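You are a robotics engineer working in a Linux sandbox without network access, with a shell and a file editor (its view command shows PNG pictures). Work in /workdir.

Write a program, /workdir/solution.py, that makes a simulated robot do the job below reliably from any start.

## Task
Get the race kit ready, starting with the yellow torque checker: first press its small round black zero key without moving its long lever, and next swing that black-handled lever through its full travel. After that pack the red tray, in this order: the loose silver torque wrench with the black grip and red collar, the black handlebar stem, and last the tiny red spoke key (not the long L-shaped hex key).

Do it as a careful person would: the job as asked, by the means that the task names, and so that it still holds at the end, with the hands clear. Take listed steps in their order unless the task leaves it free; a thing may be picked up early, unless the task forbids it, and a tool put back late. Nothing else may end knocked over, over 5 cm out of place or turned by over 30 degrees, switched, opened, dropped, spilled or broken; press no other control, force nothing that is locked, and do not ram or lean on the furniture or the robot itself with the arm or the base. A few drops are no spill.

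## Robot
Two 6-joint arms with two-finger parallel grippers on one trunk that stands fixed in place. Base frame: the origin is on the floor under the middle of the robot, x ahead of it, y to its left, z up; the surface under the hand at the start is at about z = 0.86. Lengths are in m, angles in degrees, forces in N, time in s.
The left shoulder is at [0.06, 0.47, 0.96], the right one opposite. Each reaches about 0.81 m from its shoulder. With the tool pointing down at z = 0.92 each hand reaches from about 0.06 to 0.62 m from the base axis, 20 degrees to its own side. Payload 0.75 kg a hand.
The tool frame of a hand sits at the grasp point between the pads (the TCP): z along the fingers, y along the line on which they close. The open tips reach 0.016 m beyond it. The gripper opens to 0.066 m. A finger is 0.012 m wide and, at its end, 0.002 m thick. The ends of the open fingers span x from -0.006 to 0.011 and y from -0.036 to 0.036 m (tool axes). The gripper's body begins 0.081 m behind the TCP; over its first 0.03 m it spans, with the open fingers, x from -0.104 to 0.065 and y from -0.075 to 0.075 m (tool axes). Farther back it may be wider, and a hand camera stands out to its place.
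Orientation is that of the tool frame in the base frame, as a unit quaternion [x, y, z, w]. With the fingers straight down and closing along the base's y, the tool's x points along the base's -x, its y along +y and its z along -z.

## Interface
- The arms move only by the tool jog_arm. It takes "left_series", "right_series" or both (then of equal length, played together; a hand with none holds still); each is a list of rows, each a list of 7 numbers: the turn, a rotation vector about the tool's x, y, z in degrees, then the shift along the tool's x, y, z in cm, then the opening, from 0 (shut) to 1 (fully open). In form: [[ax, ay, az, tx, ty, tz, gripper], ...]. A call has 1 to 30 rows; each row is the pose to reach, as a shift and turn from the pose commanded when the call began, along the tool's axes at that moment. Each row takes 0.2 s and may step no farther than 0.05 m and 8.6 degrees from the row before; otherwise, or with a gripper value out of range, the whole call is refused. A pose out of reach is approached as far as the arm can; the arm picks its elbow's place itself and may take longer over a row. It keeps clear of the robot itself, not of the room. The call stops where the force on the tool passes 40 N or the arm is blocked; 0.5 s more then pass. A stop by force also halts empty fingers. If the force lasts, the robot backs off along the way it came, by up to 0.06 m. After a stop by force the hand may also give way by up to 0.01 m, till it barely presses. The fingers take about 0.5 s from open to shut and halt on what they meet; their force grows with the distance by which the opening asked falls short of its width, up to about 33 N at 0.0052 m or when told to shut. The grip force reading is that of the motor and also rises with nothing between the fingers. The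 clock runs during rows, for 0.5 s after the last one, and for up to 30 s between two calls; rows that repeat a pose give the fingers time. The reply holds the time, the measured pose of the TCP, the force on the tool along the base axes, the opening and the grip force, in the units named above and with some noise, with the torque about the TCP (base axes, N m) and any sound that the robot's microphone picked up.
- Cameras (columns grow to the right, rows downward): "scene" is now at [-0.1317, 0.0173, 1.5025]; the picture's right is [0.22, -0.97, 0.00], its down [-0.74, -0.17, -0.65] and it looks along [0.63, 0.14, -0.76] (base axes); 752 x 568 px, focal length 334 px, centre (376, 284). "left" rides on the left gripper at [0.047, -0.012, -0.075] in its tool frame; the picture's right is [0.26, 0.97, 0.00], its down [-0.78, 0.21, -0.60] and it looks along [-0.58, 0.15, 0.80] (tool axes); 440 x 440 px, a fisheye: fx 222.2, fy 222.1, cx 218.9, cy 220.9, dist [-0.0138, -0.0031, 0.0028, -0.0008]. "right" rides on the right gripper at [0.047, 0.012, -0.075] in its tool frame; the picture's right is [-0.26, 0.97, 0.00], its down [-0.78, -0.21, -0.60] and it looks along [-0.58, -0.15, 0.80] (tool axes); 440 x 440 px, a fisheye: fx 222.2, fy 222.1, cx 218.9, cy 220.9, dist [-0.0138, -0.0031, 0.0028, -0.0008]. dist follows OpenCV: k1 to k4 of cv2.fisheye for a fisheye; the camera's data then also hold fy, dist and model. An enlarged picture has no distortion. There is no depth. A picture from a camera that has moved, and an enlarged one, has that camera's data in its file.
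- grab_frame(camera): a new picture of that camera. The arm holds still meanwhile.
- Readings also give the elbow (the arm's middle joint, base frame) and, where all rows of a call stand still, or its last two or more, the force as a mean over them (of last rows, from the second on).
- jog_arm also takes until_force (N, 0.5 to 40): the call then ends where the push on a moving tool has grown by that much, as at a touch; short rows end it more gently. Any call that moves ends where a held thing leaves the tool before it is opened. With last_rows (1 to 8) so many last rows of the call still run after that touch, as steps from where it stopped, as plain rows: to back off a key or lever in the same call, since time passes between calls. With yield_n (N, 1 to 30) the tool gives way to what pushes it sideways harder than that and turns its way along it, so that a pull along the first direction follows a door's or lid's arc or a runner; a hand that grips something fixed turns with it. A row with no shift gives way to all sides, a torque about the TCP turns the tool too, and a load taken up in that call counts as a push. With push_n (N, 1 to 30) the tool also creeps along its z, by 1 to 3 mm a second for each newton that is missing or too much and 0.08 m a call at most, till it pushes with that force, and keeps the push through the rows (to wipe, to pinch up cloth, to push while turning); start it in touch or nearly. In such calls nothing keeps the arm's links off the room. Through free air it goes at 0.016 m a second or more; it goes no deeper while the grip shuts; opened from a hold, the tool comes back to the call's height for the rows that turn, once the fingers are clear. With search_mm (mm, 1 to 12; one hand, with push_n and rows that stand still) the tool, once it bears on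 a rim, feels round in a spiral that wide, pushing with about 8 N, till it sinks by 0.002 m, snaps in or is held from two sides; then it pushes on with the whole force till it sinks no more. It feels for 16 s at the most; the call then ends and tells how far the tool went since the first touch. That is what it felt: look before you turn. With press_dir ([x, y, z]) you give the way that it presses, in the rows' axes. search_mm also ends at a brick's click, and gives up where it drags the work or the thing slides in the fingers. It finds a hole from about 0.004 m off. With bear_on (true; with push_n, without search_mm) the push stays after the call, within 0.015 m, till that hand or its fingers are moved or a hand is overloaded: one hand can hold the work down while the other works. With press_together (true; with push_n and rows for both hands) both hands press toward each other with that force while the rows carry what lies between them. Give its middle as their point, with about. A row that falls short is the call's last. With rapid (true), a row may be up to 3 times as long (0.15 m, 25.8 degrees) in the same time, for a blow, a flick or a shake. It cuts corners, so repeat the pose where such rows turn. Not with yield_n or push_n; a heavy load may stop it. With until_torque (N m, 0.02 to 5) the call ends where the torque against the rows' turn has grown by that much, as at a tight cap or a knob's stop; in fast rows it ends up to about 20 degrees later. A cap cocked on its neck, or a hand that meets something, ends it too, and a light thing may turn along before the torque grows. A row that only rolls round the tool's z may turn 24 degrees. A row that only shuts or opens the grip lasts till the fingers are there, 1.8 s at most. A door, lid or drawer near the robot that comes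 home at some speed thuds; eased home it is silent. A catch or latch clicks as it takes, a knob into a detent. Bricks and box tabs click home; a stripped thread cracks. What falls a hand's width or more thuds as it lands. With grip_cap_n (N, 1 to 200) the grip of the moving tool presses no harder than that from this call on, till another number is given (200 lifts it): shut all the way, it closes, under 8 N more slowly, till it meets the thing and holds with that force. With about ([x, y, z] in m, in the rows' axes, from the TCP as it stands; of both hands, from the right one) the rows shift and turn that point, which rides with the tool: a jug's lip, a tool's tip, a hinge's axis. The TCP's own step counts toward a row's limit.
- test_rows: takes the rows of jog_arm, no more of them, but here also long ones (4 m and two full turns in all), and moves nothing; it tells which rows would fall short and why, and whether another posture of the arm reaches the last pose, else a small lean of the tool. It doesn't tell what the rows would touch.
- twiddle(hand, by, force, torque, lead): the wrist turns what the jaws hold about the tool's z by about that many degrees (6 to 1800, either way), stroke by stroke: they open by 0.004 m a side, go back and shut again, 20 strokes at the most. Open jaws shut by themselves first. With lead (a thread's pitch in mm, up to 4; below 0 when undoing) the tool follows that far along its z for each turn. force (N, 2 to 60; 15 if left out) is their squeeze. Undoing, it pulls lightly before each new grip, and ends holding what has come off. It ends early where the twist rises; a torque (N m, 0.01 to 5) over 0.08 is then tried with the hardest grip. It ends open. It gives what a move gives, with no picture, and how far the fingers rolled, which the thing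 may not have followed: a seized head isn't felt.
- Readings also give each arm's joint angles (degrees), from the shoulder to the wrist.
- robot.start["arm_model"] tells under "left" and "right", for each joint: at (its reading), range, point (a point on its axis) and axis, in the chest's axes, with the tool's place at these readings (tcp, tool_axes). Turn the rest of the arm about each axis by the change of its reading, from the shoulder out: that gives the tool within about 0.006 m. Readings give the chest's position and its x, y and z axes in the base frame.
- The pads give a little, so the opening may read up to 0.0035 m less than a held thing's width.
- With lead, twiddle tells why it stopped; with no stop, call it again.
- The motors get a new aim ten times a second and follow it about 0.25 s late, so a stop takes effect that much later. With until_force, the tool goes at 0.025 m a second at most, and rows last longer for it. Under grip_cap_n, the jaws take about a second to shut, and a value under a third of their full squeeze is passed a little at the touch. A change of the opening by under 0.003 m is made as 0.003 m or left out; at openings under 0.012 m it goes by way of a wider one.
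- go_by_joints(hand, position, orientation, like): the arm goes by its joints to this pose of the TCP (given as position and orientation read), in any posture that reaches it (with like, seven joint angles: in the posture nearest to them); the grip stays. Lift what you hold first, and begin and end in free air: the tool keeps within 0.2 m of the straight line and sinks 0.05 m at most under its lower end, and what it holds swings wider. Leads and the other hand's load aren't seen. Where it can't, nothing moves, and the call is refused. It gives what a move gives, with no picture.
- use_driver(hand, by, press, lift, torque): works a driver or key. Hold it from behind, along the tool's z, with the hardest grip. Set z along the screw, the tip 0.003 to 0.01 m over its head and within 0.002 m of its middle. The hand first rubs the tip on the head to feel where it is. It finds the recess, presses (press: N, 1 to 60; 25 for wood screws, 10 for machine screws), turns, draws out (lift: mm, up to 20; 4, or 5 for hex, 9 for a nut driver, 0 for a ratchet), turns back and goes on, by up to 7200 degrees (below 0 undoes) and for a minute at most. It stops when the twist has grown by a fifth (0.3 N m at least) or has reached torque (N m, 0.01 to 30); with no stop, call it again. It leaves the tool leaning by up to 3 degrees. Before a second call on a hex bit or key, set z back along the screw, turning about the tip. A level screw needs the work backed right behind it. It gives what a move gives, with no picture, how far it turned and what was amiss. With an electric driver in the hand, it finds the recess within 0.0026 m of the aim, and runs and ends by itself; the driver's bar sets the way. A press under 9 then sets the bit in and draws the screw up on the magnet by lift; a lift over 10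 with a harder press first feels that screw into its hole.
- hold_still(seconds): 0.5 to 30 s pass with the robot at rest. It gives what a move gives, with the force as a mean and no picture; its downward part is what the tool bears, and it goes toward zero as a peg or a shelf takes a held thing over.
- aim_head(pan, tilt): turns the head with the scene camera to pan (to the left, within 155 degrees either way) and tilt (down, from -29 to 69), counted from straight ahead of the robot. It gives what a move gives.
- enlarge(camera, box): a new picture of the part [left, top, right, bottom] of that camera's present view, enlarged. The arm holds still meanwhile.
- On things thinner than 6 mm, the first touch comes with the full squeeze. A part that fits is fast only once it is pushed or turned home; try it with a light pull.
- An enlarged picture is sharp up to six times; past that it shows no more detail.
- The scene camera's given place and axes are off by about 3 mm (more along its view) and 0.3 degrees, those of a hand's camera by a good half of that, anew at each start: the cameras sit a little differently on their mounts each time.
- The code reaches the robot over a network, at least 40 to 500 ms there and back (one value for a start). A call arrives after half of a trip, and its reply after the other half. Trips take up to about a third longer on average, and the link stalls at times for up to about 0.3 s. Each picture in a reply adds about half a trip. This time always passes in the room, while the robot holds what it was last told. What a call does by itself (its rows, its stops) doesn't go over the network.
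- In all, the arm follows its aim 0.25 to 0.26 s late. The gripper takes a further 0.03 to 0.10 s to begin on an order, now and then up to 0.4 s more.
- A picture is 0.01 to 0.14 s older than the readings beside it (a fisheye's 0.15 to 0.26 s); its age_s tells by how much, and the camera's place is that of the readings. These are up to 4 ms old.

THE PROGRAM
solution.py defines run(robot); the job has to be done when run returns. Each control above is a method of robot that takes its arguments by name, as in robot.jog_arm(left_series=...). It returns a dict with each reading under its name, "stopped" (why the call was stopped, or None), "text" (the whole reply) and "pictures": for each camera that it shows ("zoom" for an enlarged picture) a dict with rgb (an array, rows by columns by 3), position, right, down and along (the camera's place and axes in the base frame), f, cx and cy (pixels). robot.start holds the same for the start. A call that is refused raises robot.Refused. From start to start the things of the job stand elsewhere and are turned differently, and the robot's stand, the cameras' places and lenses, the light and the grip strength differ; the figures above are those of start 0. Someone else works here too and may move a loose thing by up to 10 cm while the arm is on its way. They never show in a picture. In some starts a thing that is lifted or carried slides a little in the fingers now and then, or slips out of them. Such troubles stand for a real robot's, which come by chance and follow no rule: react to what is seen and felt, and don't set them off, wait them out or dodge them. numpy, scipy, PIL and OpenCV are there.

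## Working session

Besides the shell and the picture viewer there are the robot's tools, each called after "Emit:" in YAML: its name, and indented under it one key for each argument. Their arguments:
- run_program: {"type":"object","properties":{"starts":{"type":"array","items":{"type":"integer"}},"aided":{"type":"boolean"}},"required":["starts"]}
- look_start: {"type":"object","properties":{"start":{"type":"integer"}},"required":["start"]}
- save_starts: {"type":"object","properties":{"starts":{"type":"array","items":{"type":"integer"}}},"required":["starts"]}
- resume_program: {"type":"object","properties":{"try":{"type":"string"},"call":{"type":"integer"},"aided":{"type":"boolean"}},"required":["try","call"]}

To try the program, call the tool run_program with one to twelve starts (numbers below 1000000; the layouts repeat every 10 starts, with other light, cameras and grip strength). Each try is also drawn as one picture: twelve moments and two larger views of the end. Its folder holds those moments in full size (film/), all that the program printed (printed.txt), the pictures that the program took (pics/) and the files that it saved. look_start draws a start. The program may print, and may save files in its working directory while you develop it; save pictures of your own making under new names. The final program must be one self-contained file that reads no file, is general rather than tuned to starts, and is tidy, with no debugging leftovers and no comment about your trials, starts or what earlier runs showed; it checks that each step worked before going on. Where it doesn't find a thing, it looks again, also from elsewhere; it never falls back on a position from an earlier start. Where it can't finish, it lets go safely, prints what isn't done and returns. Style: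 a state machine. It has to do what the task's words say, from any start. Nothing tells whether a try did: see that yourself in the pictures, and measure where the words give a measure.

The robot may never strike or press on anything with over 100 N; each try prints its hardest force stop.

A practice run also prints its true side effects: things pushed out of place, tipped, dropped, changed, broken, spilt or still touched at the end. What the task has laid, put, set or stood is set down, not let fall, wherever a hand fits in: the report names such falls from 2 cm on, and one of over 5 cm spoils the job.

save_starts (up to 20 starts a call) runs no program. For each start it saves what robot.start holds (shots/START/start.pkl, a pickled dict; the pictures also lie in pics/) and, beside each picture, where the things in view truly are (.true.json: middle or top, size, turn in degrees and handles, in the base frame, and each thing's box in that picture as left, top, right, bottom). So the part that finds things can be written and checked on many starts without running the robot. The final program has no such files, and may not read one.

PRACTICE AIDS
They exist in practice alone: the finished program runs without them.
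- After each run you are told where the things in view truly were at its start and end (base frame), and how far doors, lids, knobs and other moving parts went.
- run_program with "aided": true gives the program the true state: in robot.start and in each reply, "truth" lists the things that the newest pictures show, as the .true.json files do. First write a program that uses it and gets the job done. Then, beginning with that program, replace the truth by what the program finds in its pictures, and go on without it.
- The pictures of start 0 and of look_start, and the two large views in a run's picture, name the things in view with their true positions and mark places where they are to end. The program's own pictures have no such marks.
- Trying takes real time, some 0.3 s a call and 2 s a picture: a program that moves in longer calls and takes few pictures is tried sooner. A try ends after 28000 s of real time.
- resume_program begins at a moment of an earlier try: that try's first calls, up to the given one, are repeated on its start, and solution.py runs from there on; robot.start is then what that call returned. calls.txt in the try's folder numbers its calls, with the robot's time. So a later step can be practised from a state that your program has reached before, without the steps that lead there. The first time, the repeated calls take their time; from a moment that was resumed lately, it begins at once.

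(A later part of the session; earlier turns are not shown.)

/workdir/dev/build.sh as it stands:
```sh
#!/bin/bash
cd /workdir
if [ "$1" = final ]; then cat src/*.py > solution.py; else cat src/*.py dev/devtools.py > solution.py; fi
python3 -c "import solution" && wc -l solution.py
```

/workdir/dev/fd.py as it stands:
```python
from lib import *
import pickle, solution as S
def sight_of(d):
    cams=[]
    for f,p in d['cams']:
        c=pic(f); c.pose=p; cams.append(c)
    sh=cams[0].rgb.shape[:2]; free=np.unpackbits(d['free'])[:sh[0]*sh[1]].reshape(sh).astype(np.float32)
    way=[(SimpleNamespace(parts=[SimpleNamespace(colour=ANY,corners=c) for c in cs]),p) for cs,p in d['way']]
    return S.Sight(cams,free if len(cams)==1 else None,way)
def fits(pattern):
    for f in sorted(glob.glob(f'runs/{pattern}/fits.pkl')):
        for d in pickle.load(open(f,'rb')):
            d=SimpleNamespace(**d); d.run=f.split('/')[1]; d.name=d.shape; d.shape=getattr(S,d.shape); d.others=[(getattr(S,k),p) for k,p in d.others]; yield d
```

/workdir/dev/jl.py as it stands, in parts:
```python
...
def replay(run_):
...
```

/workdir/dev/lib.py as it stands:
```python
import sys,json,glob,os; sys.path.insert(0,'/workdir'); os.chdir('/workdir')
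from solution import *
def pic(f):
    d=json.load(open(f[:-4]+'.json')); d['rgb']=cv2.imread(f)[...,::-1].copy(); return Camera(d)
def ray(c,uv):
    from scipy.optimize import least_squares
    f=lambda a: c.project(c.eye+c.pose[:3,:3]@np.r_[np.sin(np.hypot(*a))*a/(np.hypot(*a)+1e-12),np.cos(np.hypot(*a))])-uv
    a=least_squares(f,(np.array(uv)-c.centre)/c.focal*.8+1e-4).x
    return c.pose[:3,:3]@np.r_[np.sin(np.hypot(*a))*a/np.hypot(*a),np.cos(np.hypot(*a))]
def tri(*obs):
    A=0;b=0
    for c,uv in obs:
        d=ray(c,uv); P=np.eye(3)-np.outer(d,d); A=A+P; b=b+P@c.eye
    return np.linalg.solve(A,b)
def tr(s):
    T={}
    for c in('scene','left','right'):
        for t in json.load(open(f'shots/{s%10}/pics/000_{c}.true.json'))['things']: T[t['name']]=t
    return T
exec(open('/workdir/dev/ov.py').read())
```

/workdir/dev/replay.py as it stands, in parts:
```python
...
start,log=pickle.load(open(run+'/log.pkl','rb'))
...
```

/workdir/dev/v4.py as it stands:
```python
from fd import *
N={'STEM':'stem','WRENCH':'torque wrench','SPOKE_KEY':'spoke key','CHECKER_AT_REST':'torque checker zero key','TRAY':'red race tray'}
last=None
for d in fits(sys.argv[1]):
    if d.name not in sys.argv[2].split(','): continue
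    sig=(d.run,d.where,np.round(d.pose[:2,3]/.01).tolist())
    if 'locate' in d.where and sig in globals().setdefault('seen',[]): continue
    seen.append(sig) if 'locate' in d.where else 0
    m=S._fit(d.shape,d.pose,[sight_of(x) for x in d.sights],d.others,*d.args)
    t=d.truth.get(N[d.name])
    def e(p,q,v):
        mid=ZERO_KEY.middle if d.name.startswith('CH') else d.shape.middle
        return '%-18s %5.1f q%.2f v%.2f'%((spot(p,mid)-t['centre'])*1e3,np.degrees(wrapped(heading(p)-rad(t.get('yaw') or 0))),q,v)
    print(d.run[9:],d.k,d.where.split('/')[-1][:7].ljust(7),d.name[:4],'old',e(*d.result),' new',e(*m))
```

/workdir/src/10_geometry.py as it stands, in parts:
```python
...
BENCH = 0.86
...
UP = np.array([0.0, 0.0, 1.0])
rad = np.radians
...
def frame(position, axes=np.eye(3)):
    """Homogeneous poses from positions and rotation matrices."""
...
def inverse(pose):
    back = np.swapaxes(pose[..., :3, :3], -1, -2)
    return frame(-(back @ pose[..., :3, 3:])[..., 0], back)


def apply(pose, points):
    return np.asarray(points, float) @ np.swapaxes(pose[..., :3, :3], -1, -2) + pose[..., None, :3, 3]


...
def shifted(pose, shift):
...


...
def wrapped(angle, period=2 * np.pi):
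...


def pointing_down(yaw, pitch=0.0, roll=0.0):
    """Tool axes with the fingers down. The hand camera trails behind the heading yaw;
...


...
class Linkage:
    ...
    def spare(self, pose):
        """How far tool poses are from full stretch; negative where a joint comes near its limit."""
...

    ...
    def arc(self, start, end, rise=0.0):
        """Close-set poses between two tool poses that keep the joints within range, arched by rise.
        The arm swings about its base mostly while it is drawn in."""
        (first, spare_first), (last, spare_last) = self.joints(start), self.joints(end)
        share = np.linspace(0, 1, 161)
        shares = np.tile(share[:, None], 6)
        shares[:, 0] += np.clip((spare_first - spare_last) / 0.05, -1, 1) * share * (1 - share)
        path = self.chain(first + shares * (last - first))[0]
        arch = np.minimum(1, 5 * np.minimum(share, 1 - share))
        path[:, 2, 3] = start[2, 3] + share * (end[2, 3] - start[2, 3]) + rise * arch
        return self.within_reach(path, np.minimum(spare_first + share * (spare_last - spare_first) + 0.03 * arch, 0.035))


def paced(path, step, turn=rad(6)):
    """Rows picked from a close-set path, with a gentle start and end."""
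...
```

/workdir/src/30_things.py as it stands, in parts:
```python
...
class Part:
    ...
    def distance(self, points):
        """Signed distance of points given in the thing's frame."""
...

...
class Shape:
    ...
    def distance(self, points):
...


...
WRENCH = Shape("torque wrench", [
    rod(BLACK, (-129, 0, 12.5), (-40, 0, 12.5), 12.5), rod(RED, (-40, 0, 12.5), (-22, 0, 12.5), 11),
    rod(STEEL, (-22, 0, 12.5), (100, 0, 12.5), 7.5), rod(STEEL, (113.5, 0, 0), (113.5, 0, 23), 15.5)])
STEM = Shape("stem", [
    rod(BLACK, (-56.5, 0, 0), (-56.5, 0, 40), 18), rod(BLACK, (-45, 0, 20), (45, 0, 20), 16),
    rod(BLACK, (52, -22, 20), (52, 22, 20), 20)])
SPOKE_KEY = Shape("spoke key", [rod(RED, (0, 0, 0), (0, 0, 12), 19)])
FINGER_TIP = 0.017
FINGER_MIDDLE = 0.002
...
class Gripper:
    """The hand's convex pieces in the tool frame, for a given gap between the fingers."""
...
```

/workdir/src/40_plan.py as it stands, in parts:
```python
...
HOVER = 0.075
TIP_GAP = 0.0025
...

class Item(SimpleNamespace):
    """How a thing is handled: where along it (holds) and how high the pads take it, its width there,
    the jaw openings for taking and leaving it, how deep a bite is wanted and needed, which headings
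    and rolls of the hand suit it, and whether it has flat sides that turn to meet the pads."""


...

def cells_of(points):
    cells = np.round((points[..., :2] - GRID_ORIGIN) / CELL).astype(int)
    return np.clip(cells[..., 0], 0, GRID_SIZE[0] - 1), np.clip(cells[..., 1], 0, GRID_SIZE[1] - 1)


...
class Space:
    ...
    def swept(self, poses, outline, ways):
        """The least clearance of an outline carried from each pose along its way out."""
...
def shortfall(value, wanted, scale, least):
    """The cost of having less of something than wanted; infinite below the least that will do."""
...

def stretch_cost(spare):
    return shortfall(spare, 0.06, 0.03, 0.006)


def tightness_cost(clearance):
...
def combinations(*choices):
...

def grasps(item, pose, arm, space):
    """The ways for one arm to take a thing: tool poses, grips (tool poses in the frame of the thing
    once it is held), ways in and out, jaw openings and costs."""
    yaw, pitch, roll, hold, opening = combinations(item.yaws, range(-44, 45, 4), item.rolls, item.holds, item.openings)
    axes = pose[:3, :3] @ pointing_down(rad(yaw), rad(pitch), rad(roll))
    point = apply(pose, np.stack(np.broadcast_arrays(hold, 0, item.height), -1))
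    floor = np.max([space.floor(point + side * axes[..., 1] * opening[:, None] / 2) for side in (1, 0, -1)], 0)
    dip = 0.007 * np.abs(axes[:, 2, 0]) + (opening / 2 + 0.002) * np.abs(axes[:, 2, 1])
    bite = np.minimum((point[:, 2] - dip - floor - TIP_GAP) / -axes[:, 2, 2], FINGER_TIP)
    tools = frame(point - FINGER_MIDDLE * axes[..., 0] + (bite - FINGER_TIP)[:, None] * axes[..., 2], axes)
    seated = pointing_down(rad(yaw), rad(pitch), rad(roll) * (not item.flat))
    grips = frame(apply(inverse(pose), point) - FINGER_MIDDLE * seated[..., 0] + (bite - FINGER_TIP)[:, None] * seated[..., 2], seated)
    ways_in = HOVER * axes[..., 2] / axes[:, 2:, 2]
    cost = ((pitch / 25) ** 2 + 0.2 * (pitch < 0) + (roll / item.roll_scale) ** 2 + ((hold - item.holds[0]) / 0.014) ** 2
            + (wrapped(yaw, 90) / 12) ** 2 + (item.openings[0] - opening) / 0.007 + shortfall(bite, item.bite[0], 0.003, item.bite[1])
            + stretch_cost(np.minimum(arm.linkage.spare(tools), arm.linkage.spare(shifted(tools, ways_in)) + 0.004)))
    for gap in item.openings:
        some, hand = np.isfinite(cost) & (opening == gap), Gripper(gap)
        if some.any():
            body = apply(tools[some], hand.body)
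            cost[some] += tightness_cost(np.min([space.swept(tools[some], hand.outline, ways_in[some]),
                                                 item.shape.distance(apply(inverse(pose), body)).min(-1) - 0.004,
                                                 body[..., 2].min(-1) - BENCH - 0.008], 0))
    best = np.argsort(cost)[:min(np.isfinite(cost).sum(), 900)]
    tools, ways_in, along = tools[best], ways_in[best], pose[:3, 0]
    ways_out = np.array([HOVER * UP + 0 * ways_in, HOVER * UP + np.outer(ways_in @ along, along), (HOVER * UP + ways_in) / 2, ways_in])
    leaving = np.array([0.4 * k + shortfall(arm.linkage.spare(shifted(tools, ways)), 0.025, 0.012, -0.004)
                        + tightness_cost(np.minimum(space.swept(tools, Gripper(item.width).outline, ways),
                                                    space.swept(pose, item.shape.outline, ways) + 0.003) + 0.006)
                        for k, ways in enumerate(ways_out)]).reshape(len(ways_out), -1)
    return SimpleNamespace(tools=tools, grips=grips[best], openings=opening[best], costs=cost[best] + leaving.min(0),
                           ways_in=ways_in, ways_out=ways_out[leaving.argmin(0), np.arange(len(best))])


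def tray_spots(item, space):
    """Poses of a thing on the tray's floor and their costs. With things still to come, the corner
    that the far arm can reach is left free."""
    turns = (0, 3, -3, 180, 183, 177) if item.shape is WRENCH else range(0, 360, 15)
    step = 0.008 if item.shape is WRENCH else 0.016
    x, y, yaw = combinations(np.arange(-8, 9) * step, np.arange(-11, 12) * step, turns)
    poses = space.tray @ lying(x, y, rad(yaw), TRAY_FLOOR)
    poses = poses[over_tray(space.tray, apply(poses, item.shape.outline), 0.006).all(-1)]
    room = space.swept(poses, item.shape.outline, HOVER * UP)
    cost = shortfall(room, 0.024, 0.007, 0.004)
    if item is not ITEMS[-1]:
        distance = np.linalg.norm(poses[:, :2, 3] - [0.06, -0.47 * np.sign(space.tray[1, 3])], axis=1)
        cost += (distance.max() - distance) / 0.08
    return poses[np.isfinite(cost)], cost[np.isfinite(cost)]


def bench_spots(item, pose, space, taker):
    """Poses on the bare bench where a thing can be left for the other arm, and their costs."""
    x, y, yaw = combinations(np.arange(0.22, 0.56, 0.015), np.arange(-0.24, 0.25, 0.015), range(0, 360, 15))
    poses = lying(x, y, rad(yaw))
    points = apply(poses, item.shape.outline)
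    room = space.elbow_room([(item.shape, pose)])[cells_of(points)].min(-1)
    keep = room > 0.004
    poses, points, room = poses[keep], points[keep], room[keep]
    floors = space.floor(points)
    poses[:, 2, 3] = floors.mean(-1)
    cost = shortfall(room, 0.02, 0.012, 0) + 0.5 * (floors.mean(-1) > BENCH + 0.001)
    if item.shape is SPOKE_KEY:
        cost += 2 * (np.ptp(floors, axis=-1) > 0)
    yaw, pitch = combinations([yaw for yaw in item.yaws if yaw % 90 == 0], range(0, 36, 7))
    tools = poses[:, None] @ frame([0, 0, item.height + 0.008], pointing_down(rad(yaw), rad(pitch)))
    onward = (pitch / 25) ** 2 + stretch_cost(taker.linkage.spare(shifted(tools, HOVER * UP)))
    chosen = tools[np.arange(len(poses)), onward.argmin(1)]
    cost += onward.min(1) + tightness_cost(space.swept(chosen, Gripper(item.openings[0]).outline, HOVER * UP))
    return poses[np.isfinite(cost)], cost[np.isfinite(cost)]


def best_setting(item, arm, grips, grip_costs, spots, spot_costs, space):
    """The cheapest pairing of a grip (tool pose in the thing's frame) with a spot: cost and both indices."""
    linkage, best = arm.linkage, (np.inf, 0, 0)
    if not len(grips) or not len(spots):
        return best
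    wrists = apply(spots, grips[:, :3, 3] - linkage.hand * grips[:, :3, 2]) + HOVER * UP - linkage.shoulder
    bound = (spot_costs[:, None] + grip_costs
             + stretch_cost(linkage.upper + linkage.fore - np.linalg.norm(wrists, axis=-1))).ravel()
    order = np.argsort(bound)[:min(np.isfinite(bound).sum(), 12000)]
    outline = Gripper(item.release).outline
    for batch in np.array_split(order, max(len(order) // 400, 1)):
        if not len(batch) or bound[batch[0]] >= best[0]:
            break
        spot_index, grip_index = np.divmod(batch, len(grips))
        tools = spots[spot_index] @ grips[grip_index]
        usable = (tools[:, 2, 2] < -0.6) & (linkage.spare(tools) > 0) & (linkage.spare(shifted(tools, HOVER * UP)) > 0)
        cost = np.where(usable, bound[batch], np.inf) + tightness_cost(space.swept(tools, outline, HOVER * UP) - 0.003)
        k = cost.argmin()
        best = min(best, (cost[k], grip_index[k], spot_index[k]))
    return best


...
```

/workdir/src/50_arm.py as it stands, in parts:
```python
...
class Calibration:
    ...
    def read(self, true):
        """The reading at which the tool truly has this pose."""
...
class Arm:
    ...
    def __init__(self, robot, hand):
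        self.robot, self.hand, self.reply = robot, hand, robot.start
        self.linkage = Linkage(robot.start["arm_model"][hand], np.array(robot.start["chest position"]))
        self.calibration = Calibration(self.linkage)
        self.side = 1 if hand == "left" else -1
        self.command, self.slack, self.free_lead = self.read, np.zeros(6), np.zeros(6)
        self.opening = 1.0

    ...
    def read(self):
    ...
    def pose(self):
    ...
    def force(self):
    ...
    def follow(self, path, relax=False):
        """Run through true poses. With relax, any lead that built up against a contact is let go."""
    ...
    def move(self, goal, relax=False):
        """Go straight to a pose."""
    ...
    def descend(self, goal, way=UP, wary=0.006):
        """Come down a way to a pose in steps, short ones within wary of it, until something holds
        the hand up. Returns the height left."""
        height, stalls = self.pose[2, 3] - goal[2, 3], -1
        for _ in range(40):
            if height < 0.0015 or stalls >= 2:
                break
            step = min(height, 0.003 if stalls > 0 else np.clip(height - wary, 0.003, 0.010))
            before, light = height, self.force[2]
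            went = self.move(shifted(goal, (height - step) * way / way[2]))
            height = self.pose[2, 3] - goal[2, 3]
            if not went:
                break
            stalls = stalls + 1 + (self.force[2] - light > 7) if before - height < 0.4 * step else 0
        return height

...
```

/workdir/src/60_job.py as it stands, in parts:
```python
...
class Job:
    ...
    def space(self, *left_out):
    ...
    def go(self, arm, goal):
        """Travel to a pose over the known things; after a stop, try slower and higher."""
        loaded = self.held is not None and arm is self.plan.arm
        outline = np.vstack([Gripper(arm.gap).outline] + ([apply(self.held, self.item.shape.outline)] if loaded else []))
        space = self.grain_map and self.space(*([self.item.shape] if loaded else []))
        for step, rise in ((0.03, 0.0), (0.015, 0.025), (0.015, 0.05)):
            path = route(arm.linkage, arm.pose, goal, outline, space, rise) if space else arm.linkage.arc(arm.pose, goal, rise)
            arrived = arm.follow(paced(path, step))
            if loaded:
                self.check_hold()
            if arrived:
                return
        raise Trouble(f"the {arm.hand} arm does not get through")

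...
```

```bash
cd /workdir && python3 - <<'E'
p='src/40_plan.py'; s=open(p).read()
a=s.index('class Item('); b=s.index('def cells_of')
s=s[:a]+'''class Item(NamedTuple):
    """How a thing is handled. Pairs are what is wanted and the least that will do."""

    shape: Shape
    holds: tuple      # where along it the pads may take it, best first
    height: float     # how high above its floor they take it
    core: tuple       # half the sides of the piece that comes between them
    flat: bool        # whether that piece has flat sides, which turn to meet the pads
    openings: tuple   # jaw openings for taking it
    release: float    # jaw opening for leaving it
    bite: tuple       # how far the tips reach past its middle
    spare: tuple      # distance from full stretch, where a loaded arm's friction trips the force stop
    yaws: tuple       # headings of the hand, in degrees
    rolls: tuple      # the hand's greatest roll, and a roll that is felt as awkward

    @property
    def width(self):
        return 2 * self.core[1]


ITEMS = [
    Item(WRENCH, (0.0, 0.01, -0.008, 0.02), 0.0125, (0.008, 0.0075, 0.0), False, (0.046, 0.034), 0.034,
         (0.008, 0.004), (0.085, 0.046), (0, 180), (20, 14)),
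    Item(STEM, (0.004, -0.004, -0.012, 0.012, 0.019), 0.020, (0.008, 0.016, 0.016), True, (0.064, 0.057, 0.050, 0.044), 0.048,
         (0.009, 0.002), (0.055, 0.010), (0, 8, -8, 180, 188, 172), (36, 24)),
    Item(SPOKE_KEY, (0.0,), 0.009, (0.019, 0.014, 0.006), True, (0.062, 0.052), 0.052,
         (0.005, 0.001), (0.055, 0.010), tuple(side + skew for side in range(0, 360, 90) for skew in (0, 10, -10, 20, -20)),
         (8, 3)),
]


'''+s[b:]
s=s.replace('''def stretch_cost(spare):
    return shortfall(spare, 0.06, 0.03, 0.006)
''','''def stretch_cost(item, spare):
    return shortfall(spare, item.spare[0], 0.028, item.spare[1])
''')
a=s.index('def grasps('); b=s.index('def tray_spots')
s=s[:a]+'''def grasps(item, pose, arm, space):
    """The ways for one arm to take a thing: tool poses, grips (tool poses in the frame of the thing
    once it is held), ways in and out, jaw openings and costs."""
    yaw, pitch, roll, hold, opening = combinations(
        item.yaws, range(-44, 45, 4), np.linspace(-1, 1, 19) * item.rolls[0], item.holds, item.openings)
    turned = pointing_down(rad(yaw), rad(pitch), rad(roll))
    axes = pose[:3, :3] @ turned
    point = apply(pose, np.stack(np.broadcast_arrays(hold, 0, item.height), -1))
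    floor = np.max([space.floor(point + side * axes[..., 1] * opening[:, None] / 2) for side in (1, 0, -1)], 0)
    dip = 0.007 * np.abs(axes[:, 2, 0]) + (opening / 2 + 0.002) * np.abs(axes[:, 2, 1])
    bite = np.minimum((point[:, 2] - dip - floor - TIP_GAP) / -axes[:, 2, 2], FINGER_TIP)

    def around(middle, tool_axes):
        return frame(middle - FINGER_MIDDLE * tool_axes[..., 0] + (bite - FINGER_TIP)[:, None] * tool_axes[..., 2], tool_axes)

    skew = wrapped(yaw, 90)
    tools = around(point, axes)
    grips = around(apply(inverse(pose), point), pointing_down(rad(yaw - skew), rad(pitch)) if item.flat else turned)
    ways_in = HOVER * axes[..., 2] / axes[:, 2:, 2]
    cost = ((pitch / 28) ** 2 + 0.2 * (pitch < 0) + (roll / item.rolls[1]) ** 2 + (skew / 9) ** 2
            + ((hold - item.holds[0]) / 0.014) ** 2 + shortfall(bite, item.bite[0], 0.003, item.bite[1])
            + shortfall(opening / 2 - np.abs(turned[..., 1]) @ item.core, 0.013, 0.004, 0.003)
            + stretch_cost(item, arm.linkage.spare(tools))
            + shortfall(arm.linkage.spare(shifted(tools, ways_in)), 0, 1, 0.008))
    for gap in item.openings:
        some, hand = np.isfinite(cost) & (opening == gap), Gripper(gap)
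        if some.any():
            body = apply(tools[some], hand.body)
            cost[some] += tightness_cost(np.min([space.swept(tools[some], hand.outline, ways_in[some]),
                                                 item.shape.distance(apply(inverse(pose), body)).min(-1) - 0.004,
                                                 body[..., 2].min(-1) - BENCH - 0.008], 0))
    best = np.argsort(cost)[:min(np.isfinite(cost).sum(), 900)]
    tools, ways_in, along = tools[best], ways_in[best], pose[:3, 0]
    ways_out = np.array([HOVER * UP + 0 * ways_in, HOVER * UP + np.outer(ways_in @ along, along),
                         (HOVER * UP + ways_in) / 2, ways_in])
    leaving = np.array([0.3 * k + stretch_cost(item, arm.linkage.spare(shifted(tools, ways)) + 0.004) / 2
                        + tightness_cost(np.minimum(space.swept(tools, Gripper(item.width).outline, ways),
                                                    space.swept(pose, item.shape.outline, ways) + 0.003) + 0.006)
                        for k, ways in enumerate(ways_out)]).reshape(len(ways_out), -1)
    return SimpleNamespace(tools=tools, grips=grips[best], openings=opening[best], costs=cost[best] + leaving.min(0),
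                           ways_in=ways_in, ways_out=ways_out[leaving.argmin(0), np.arange(len(best))])


'''+s[b:]
s=s.replace("stretch_cost(taker.linkage.spare(shifted(tools, HOVER * UP)))","stretch_cost(item, taker.linkage.spare(shifted(tools, HOVER * UP)))")
s=s.replace("onward = (pitch / 25) ** 2","onward = (pitch / 28) ** 2")
s=s.replace("+ stretch_cost(linkage.upper","+ stretch_cost(item, linkage.upper")
open(p,'w').write(s)
p='src/10_geometry.py'; s=open(p).read()
s=s.replace("+ 0.03 * arch, 0.035))","+ 0.03 * arch, 0.055))")
open(p,'w').write(s)
E
dev/build.sh; cd dev; python3 p1.py 0 1 2 3 4 > /tmp/o1 & python3 p1.py 5 6 7 8 9 > /tmp/o2; wait; cat /tmp/o1 /tmp/o2 | sed 's/  */ /g'
```

```text
1695 solution.py
0 wrench r relay cost 6.0 tilt0 roll0 open 46 spare 168/142 -> 127/103 room 45 -> 45 goal [280. -60.] -90 out [0. 0.] tcp [ 2. 0. 20.] 1.4s
0 wrench l tray cost 2.7 tilt20 roll0 open 46 spare 84/63 -> 160/135 room 45 -> 18 goal [360. 248.] 180 out [0. 0.] tcp [-2. 0. 23.] 1.2s
0 stem l tray cost 9.2 tilt35 roll16 open 57 spare 27/37 -> 225/198 room 5 -> 20 goal [408. 184.] 180 out [-10. 48.] tcp [11. 0. 28.] 1.8s
0 ke key l tray cost 11.5 tilt20 roll0 open 52 spare 35/16 -> 190/163 room 5 -> 19 goal [280. 152.] 120 out [0. 0.] tcp [-0. -7. 23.] 1.5s
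1 wrench l tray cost 5.9 tilt40 roll0 open 46 spare 66/109 -> 102/85 room 45 -> 12 goal [360. 248.] 0 out [-13. 62.] tcp [18. 0. 19.] 1.3s
1 stem l tray cost 10.2 tilt21 roll20 open 57 spare 20/25 -> 145/119 room 7 -> 27 goal [408. 184.] 0 out [-11. 27.] tcp [16. 0. 30.] 1.6s
1 ke key r relay cost 3.5 tilt0 roll0 open 62 spare 142/117 -> 75/52 room 42 -> 39 goal [280. 0.] -135 out [0. 0.] tcp [ 2. 0. 20.] 1.9s
1 ke key l tray cost 0.0 tilt0 roll0 open 62 spare 73/51 -> 222/192 room 36 -> 26 goal [264. 168.] 0 out [0. 0.] tcp [-2. 0. 20.] 1.9s
2 wrench r relay cost 6.5 tilt0 roll0 open 46 spare 194/166 -> 104/81 room 45 -> 45 goal [325. -60.] -90 out [0. 0.] tcp [ 2. 0. 20.] 1.2s
2 wrench l tray cost 3.2 tilt24 roll0 open 46 spare 76/83 -> 240/211 room 45 -> 19 goal [410. 248.] 3 out [ 0. 33.] tcp [-2. 0. 23.] 1.0s
2 stem l tray cost 17.9 tilt28 roll20 open 64 spare 12/31 -> 143/118 room 4 -> 29 goal [458. 184.] 0 out [-25. 31.] tcp [13. 0. 31.] 1.2s
2 ke key r relay cost 3.9 tilt12 roll0 open 62 spare 87/65 -> 81/59 room 13 -> 43 goal [340. 0.] -60 out [0. 0.] tcp [-0. -1. 21.] 2.0s
2 ke key l tray cost 0.1 tilt8 roll0 open 62 spare 72/51 -> 194/166 room 34 -> 20 goal [330. 168.] 15 out [0. 0.] tcp [ 0. 0. 21.] 1.8s
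3 wrench r relay cost 6.0 tilt0 roll0 open 46 spare 219/190 -> 127/103 room 45 -> 45 goal [280. -60.] 90 out [0. 0.] tcp [-2. 0. 20.] 1.4s
3 wrench l tray cost 2.7 tilt20 roll0 open 46 spare 84/63 -> 264/232 room 45 -> 20 goal [360. 248.] -177 out [0. 0.] tcp [ 2. -0. 23.] 1.3s
3 stem l tray cost 10.2 tilt21 roll20 open 57 spare 20/25 -> 146/119 room 7 -> 24 goal [408. 184.] 0 out [-11. 27.] tcp [16. 0. 30.] 1.8s
3 ke key r relay cost 7.8 tilt4 roll-4 open 52 spare 77/55 -> 74/52 room 5 -> 39 goal [280. 0.] 45 out [0. 0.] tcp [-2. 0. 21.] 1.9s
3 ke key l tray cost 0.0 tilt0 roll0 open 62 spare 74/52 -> 220/190 room 36 -> 22 goal [264. 168.] 0 out [0. 0.] tcp [ 2. 0. 20.] 2.1s
4 wrench r relay cost 6.0 tilt0 roll0 open 46 spare 255/223 -> 124/100 room 45 -> 45 goal [280. -60.] -90 out [0. 0.] tcp [-2. 0. 20.] 1.4s
4 wrench l tray cost 2.7 tilt20 roll0 open 46 spare 84/63 -> 266/234 room 45 -> 18 goal [360. 248.] 0 out [0. 0.] tcp [-2. 0. 23.] 1.3s
4 stem l tray cost 10.2 tilt21 roll20 open 57 spare 20/25 -> 146/119 room 7 -> 27 goal [408. 184.] 0 out [-11. 27.] tcp [16. 0. 30.] 1.8s
4 ke key r tray cost 4.3 tilt36 roll0 open 62 spare 172/152 -> 44/27 room 13 -> 13 goal [280. 168.] 90 out [0. 0.] tcp [-10. 0. 19.] 2.0s
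5 wrench r relay cost 6.3 tilt0 roll0 open 46 spare 222/193 -> 136/112 room 45 -> 29 goal [310. -90.] 105 out [0. 0.] tcp [-2. 0. 20.] 1.2s
5 wrench l tray cost 2.9 tilt28 roll0 open 46 spare 79/96 -> 119/98 room 31 -> 19 goal [376. 209.] -92 out [-10. 39.] tcp [ 3. -0. 23.] 1.1s
5 stem l tray cost 6.8 tilt23 roll-20 open 57 spare 40/33 -> 226/195 room 7 -> 24 goal [311. 256.] 91 out [-17. 0.] tcp [ 4. 0. 31.] 1.9s
5 ke key r tray cost 3.0 tilt36 roll0 open 62 spare 237/213 -> 57/41 room 14 -> 16 goal [297. 143.] -179 out [0. 0.] tcp [ 0. 10. 19.] 1.6s
6 wrench r relay cost 6.0 tilt0 roll0 open 46 spare 159/133 -> 123/99 room 44 -> 45 goal [280. -60.] -90 out [0. 0.] tcp [-2. 0. 20.] 1.2s
6 wrench l tray cost 2.7 tilt20 roll0 open 46 spare 84/63 -> 266/234 room 45 -> 18 goal [360. 248.] 0 out [0. 0.] tcp [-2. 0. 23.] 1.3s
6 stem l tray cost 10.2 tilt21 roll20 open 57 spare 20/25 -> 146/119 room 7 -> 27 goal [408. 184.] 0 out [-11. 27.] tcp [16. 0. 30.] 1.6s
6 ke key l tray cost 6.8 tilt28 roll2 open 62 spare 102/83 -> 175/151 room 5 -> 18 goal [296. 152.] 120 out [0. 0.] tcp [-0. -5. 23.] 1.7s
7 wrench r relay cost 6.1 tilt0 roll0 open 46 spare 198/170 -> 123/99 room 17 -> 45 goal [280. -60.] 90 out [0. 0.] tcp [ 2. 0. 20.] 1.2s
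7 wrench l tray cost 2.7 tilt20 roll0 open 46 spare 84/63 -> 264/232 room 45 -> 20 goal [360. 248.] -177 out [0. 0.] tcp [ 2. -0. 23.] 1.1s
7 stem l tray cost 10.2 tilt21 roll20 open 57 spare 20/25 -> 146/119 room 7 -> 24 goal [408. 184.] 0 out [-11. 27.] tcp [16. 0. 30.] 1.6s
7 ke key r relay cost 3.5 tilt0 roll0 open 62 spare 141/116 -> 75/52 room 29 -> 39 goal [280. 0.] -135 out [0. 0.] tcp [ 2. 0. 20.] 2.0s
7 ke key l tray cost 0.0 tilt0 roll0 open 62 spare 73/51 -> 212/183 room 36 -> 22 goal [280. 168.] -150 out [0. 0.] tcp [-2. 0. 20.] 2.1s
8 torque wrench NO PLAN
8 stem l tray cost 2.7 tilt33 roll8 open 64 spare 35/59 -> 82/63 room 13 -> 20 goal [428. 196.] -103 out [-24. 41.] tcp [ 6. -0. 26.] 1.4s
8 ke key r tray cost 3.1 tilt20 roll-1 open 52 spare 92/71 -> 47/28 room 8 -> 21 goal [353. 65.] 92 out [0. 0.] tcp [-6. 0. 21.] 1.6s
9 wrench r relay cost 5.5 tilt4 roll0 open 46 spare 192/164 -> 110/87 room 45 -> 45 goal [280. -30.] -90 out [0. 0.] tcp [-1. 0. 20.] 1.4s
9 wrench l tray cost 2.0 tilt16 roll0 open 46 spare 97/75 -> 291/256 room 45 -> 17 goal [344. 289.] 1 out [0. 0.] tcp [-1. 0. 23.] 1.4s
9 stem l tray cost 4.3 tilt24 roll0 open 50 spare 52/33 -> 236/208 room 7 -> 20 goal [396. 228.] -176 out [0. 0.] tcp [ 3. 0. 22.] 2.1s
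9 ke key r relay cost 5.5 tilt5 roll-4 open 62 spare 98/75 -> 84/61 room 10 -> 45 goal [280. 0.] -90 out [0. 0.] tcp [-1. 0. 22.] 2.5s
9 ke key l tray cost 0.0 tilt0 roll0 open 62 spare 75/52 -> 255/222 room 45 -> 17 goal [253. 202.] -11 out [0. 0.] tcp [-2. 0. 20.] 2.1s
```

```bash
cd /workdir && python3 - <<'E'
p='src/40_plan.py'; s=open(p).read()
a=s.index('class Item('); b=s.index('def cells_of')
s=s[:a]+'''class Item(NamedTuple):
    """How a thing is handled."""

    shape: Shape
    holds: tuple      # where along it the pads may take it, best first
    height: float     # how high above its floor they take it
    core: tuple       # half the sides of the piece that comes between them
    flat: bool        # whether that piece has flat sides, which turn to meet the pads
    sides: tuple      # headings of the hand that are square to it, in degrees
    skews: tuple      # turns of the hand away from these
    roll: float       # the most that the hand may lean across it
    openings: tuple   # jaw openings for taking it
    release: float    # jaw opening for leaving it
    bite: tuple       # how far the tips should reach past its middle, and how far they must
    spare: float      # nearer to full stretch than this, the loaded arm's friction trips the force stop

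    @property
    def width(self):
        return 2 * self.core[1]


ITEMS = [
    Item(WRENCH, holds=(0.0, 0.01, -0.008, 0.02), height=0.0125, core=(0.008, 0.0075, 0.0), flat=False,
         sides=(0, 180), skews=(0,), roll=20, openings=(0.046, 0.034), release=0.034, bite=(0.008, 0.004), spare=0.050),
    Item(STEM, holds=(0.004, -0.004, -0.012, 0.012, 0.019), height=0.020, core=(0.008, 0.016, 0.016), flat=True,
         sides=(0, 180), skews=(0, 8, -8), roll=36, openings=(0.064, 0.057, 0.050, 0.044), release=0.048,
         bite=(0.009, 0.002), spare=0.026),
    Item(SPOKE_KEY, holds=(0.0,), height=0.009, core=(0.019, 0.014, 0.006), flat=True,
         sides=(0, 90, 180, 270), skews=(0, 9, -9, 18, -18, 26, -26), roll=6, openings=(0.062, 0.052), release=0.052,
         bite=(0.005, 0.001), spare=0.024),
]


'''+s[b:]
s=s.replace('''    return shortfall(spare, item.spare[0], 0.028, item.spare[1])
''','''    return shortfall(spare, item.spare + 0.035, 0.03, 0.008) + shortfall(spare, item.spare, 0.005, 0)
''')
s=s.replace('''    yaw, pitch, roll, hold, opening = combinations(
        item.yaws, range(-44, 45, 4), np.linspace(-1, 1, 19) * item.rolls[0], item.holds, item.openings)
    turned = pointing_down(rad(yaw), rad(pitch), rad(roll))
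''','''    side, skew, pitch, roll, hold, opening = combinations(
        item.sides, item.skews, range(-44, 45, 4), np.linspace(-1, 1, 19) * item.roll, item.holds, item.openings)
    turned = pointing_down(rad(side + skew), rad(pitch), rad(roll))
''')
s=s.replace('''    floor = np.max([space.floor(point + side * axes[..., 1] * opening[:, None] / 2) for side in (1, 0, -1)], 0)
''','''    floor = np.max([space.floor(point + share * axes[..., 1] * opening[:, None]) for share in (0.5, 0, -0.5)], 0)
''')
s=s.replace('''    skew = wrapped(yaw, 90)
''','').replace("rad(yaw - skew), rad(pitch))","rad(side), rad(pitch))")
s=s.replace("(roll / item.rolls[1]) ** 2 + (skew / 9) ** 2","2 * (roll / item.roll) ** 2 + 2 * (skew / max(*item.skews, 1)) ** 2")
s=s.replace('''    yaw, pitch = combinations([yaw for yaw in item.yaws if yaw % 90 == 0], range(0, 36, 7))
''','''    yaw, pitch = combinations(item.sides, range(0, 43, 7))
''')
s=s.replace("taker.linkage.spare(shifted(tools, HOVER * UP)))","taker.linkage.spare(tools) - 0.01)")
open(p,'w').write(s)
E
dev/build.sh; cd dev; python3 p1.py 0 1 2 3 4 > /tmp/o1 & python3 p1.py 5 6 8 9 > /tmp/o2; wait; cat /tmp/o1 /tmp/o2 | sed 's/  */ /g;s/ out.*//'
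```

```text
1696 solution.py
0 wrench r relay cost 5.7 tilt0 roll0 open 46 spare 166/140 -> 123/99 room 44 -> 45 goal [280. -60.] -90
0 wrench l tray cost 2.7 tilt20 roll0 open 46 spare 84/63 -> 264/232 room 45 -> 20 goal [360. 248.] 3
0 stem l tray cost 9.6 tilt35 roll16 open 57 spare 27/37 -> 225/198 room 5 -> 25 goal [408. 184.] 180
0 ke key l tray cost 6.8 tilt36 roll0 open 62 spare 63/47 -> 215/192 room 9 -> 16 goal [264. 136.] 135
1 wrench r relay cost 5.7 tilt0 roll0 open 46 spare 173/147 -> 123/99 room 34 -> 45 goal [280. -60.] 90
1 wrench l tray cost 2.7 tilt20 roll0 open 46 spare 84/63 -> 264/232 room 45 -> 20 goal [360. 248.] -177
1 stem l tray cost 11.7 tilt25 roll24 open 57 spare 29/37 -> 145/118 room 7 -> 26 goal [408. 184.] 0
1 ke key r relay cost 3.5 tilt4 roll0 open 62 spare 156/131 -> 85/62 room 45 -> 45 goal [280. 0.] 75
1 ke key l tray cost 0.0 tilt0 roll0 open 62 spare 74/52 -> 223/192 room 45 -> 17 goal [264. 168.] 165
2 wrench r relay cost 6.1 tilt0 roll0 open 46 spare 191/164 -> 104/81 room 45 -> 45 goal [325. -60.] 90
2 wrench l tray cost 3.2 tilt24 roll0 open 46 spare 76/83 -> 240/211 room 45 -> 19 goal [410. 248.] -177
2 stem l tray cost 23.8 tilt31 roll24 open 57 spare 19/21 -> 143/118 room 4 -> 24 goal [458. 184.] 0
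2 ke key r relay cost 3.8 tilt12 roll0 open 62 spare 87/65 -> 85/63 room 13 -> 45 goal [340. 0.] -45
2 ke key l tray cost 0.1 tilt8 roll0 open 62 spare 72/50 -> 161/134 room 28 -> 20 goal [330. 168.] 165
3 wrench r relay cost 5.7 tilt0 roll0 open 46 spare 219/190 -> 127/103 room 45 -> 45 goal [280. -60.] 90
3 wrench l tray cost 2.7 tilt20 roll0 open 46 spare 84/63 -> 266/234 room 45 -> 18 goal [360. 248.] 180
3 stem l tray cost 11.6 tilt25 roll24 open 57 spare 29/37 -> 145/118 room 7 -> 23 goal [408. 184.] 0
3 ke key r relay cost 6.1 tilt5 roll5 open 52 spare 82/60 -> 74/52 room 8 -> 39 goal [280. 0.] -135
3 ke key l tray cost 0.0 tilt0 roll0 open 62 spare 74/52 -> 202/173 room 36 -> 17 goal [280. 152.] -75
4 wrench r relay cost 5.7 tilt0 roll0 open 46 spare 252/220 -> 124/100 room 45 -> 45 goal [280. -60.] 90
4 wrench l tray cost 2.7 tilt20 roll0 open 46 spare 84/63 -> 160/135 room 45 -> 18 goal [360. 248.] 0
4 stem l tray cost 11.6 tilt25 roll24 open 57 spare 29/37 -> 145/118 room 7 -> 28 goal [408. 184.] 0
4 ke key r tray cost 4.4 tilt36 roll0 open 62 spare 172/152 -> 44/27 room 13 -> 13 goal [280. 168.] 90
5 wrench r relay cost 6.0 tilt0 roll0 open 46 spare 222/193 -> 149/123 room 45 -> 45 goal [280. -90.] -90
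5 wrench l tray cost 2.8 tilt28 roll0 open 46 spare 84/64 -> 119/98 room 45 -> 19 goal [376. 209.] 88
5 stem l tray cost 7.0 tilt23 roll-20 open 57 spare 46/39 -> 221/190 room 7 -> 28 goal [311. 256.] 91
5 ke key r tray cost 3.6 tilt28 roll0 open 62 spare 214/189 -> 46/28 room 14 -> 11 goal [297. 127.] -179
6 wrench r relay cost 5.7 tilt0 roll0 open 46 spare 162/136 -> 127/103 room 44 -> 45 goal [280. -60.] -90
6 wrench l tray cost 2.7 tilt20 roll0 open 46 spare 84/63 -> 264/232 room 45 -> 20 goal [360. 248.] 3
6 stem l tray cost 11.6 tilt25 roll24 open 57 spare 29/37 -> 145/118 room 7 -> 31 goal [408. 184.] 0
6 ke key l tray cost 4.6 tilt20 roll0 open 62 spare 68/48 -> 192/165 room 10 -> 18 goal [280. 152.] 120
8 wrench r relay cost 10.7 tilt0 roll0 open 46 spare 228/198 -> 134/109 room 45 -> 45 goal [ 370. -135.] 120
8 wrench l tray cost 6.3 tilt36 roll0 open 46 spare 51/61 -> 219/195 room 14 -> 24 goal [382. 146.] 89
8 stem l tray cost 5.5 tilt30 roll12 open 64 spare 29/47 -> 256/226 room 13 -> 12 goal [333. 176.] 92
8 ke key r relay cost 5.7 tilt12 roll1 open 62 spare 91/69 -> 145/120 room 12 -> 24 goal [325. -75.] 15
8 ke key l tray cost 0.8 tilt20 roll0 open 62 spare 57/37 -> 151/127 room 13 -> 28 goal [445. 164.] 92
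9 wrench r relay cost 5.2 tilt4 roll0 open 46 spare 192/164 -> 110/87 room 45 -> 45 goal [280. -30.] -90
9 wrench l tray cost 2.0 tilt12 roll0 open 46 spare 84/62 -> 280/245 room 45 -> 19 goal [344. 289.] 1
9 stem l tray cost 4.5 tilt28 roll0 open 50 spare 62/44 -> 246/218 room 7 -> 19 goal [396. 228.] -176
9 ke key r relay cost 4.7 tilt5 roll-3 open 62 spare 97/74 -> 85/62 room 10 -> 45 goal [280. 0.] -120
9 ke key l tray cost 0.0 tilt0 roll0 open 62 spare 74/52 -> 243/212 room 45 -> 17 goal [269. 203.] 139
```

```bash
cd /workdir && python3 - <<'E'
p='src/50_arm.py'; s=open(p).read()
s=s.replace("self.command, self.slack, self.free_lead = self.read, np.zeros(6), np.zeros(6)\n                return False","self.command, self.slack = self.read, np.zeros(6)\n                return False")
s=s.replace("""            went = self.move(shifted(goal, (height - step) * way / way[2]))
            height = self.pose[2, 3] - goal[2, 3]
            if not went:
                break
            stalls = stalls + 1 + (self.force[2] - light > 7) if before - height < 0.4 * step else 0
""","""            went = self.move(shifted(goal, (height - step) * way / way[2]), relax=not went)
            height = self.pose[2, 3] - goal[2, 3]
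            stalls = stalls + 1 + (self.force[2] - light > 7) if before - height < 0.4 * step else 0
""").replace("height, stalls = self.pose[2, 3] - goal[2, 3], -1","height, stalls, went = self.pose[2, 3] - goal[2, 3], -1, True")
open(p,'w').write(s)
p='src/60_job.py'; s=open(p).read()
s=s.replace("arrived = arm.follow(paced(path, step))","arrived = arm.follow(paced(path, step), relax=True)")
open(p,'w').write(s)
E
dev/build.sh
cat > dev/s.sh <<'E'
#!/bin/sh
# short summary of runs
for r in /workdir/runs/$1*; do echo "== $(basename $r)"; grep -h "PLAN\|PRINT\|STOP\|NO MATCH\|Traceback" $r/log.txt | sed 's/ pos .*gap/ gap/;s/ goal .*//;s/{.*//;s/stopped in //;s/the force on the tool passed its limit at//;s/(the readings.*//;s/; the commanded.*//' | cut -c1-130 | head -${2:-30}; done
E
chmod +x dev/s.sh
```

```text
1694 solution.py
```

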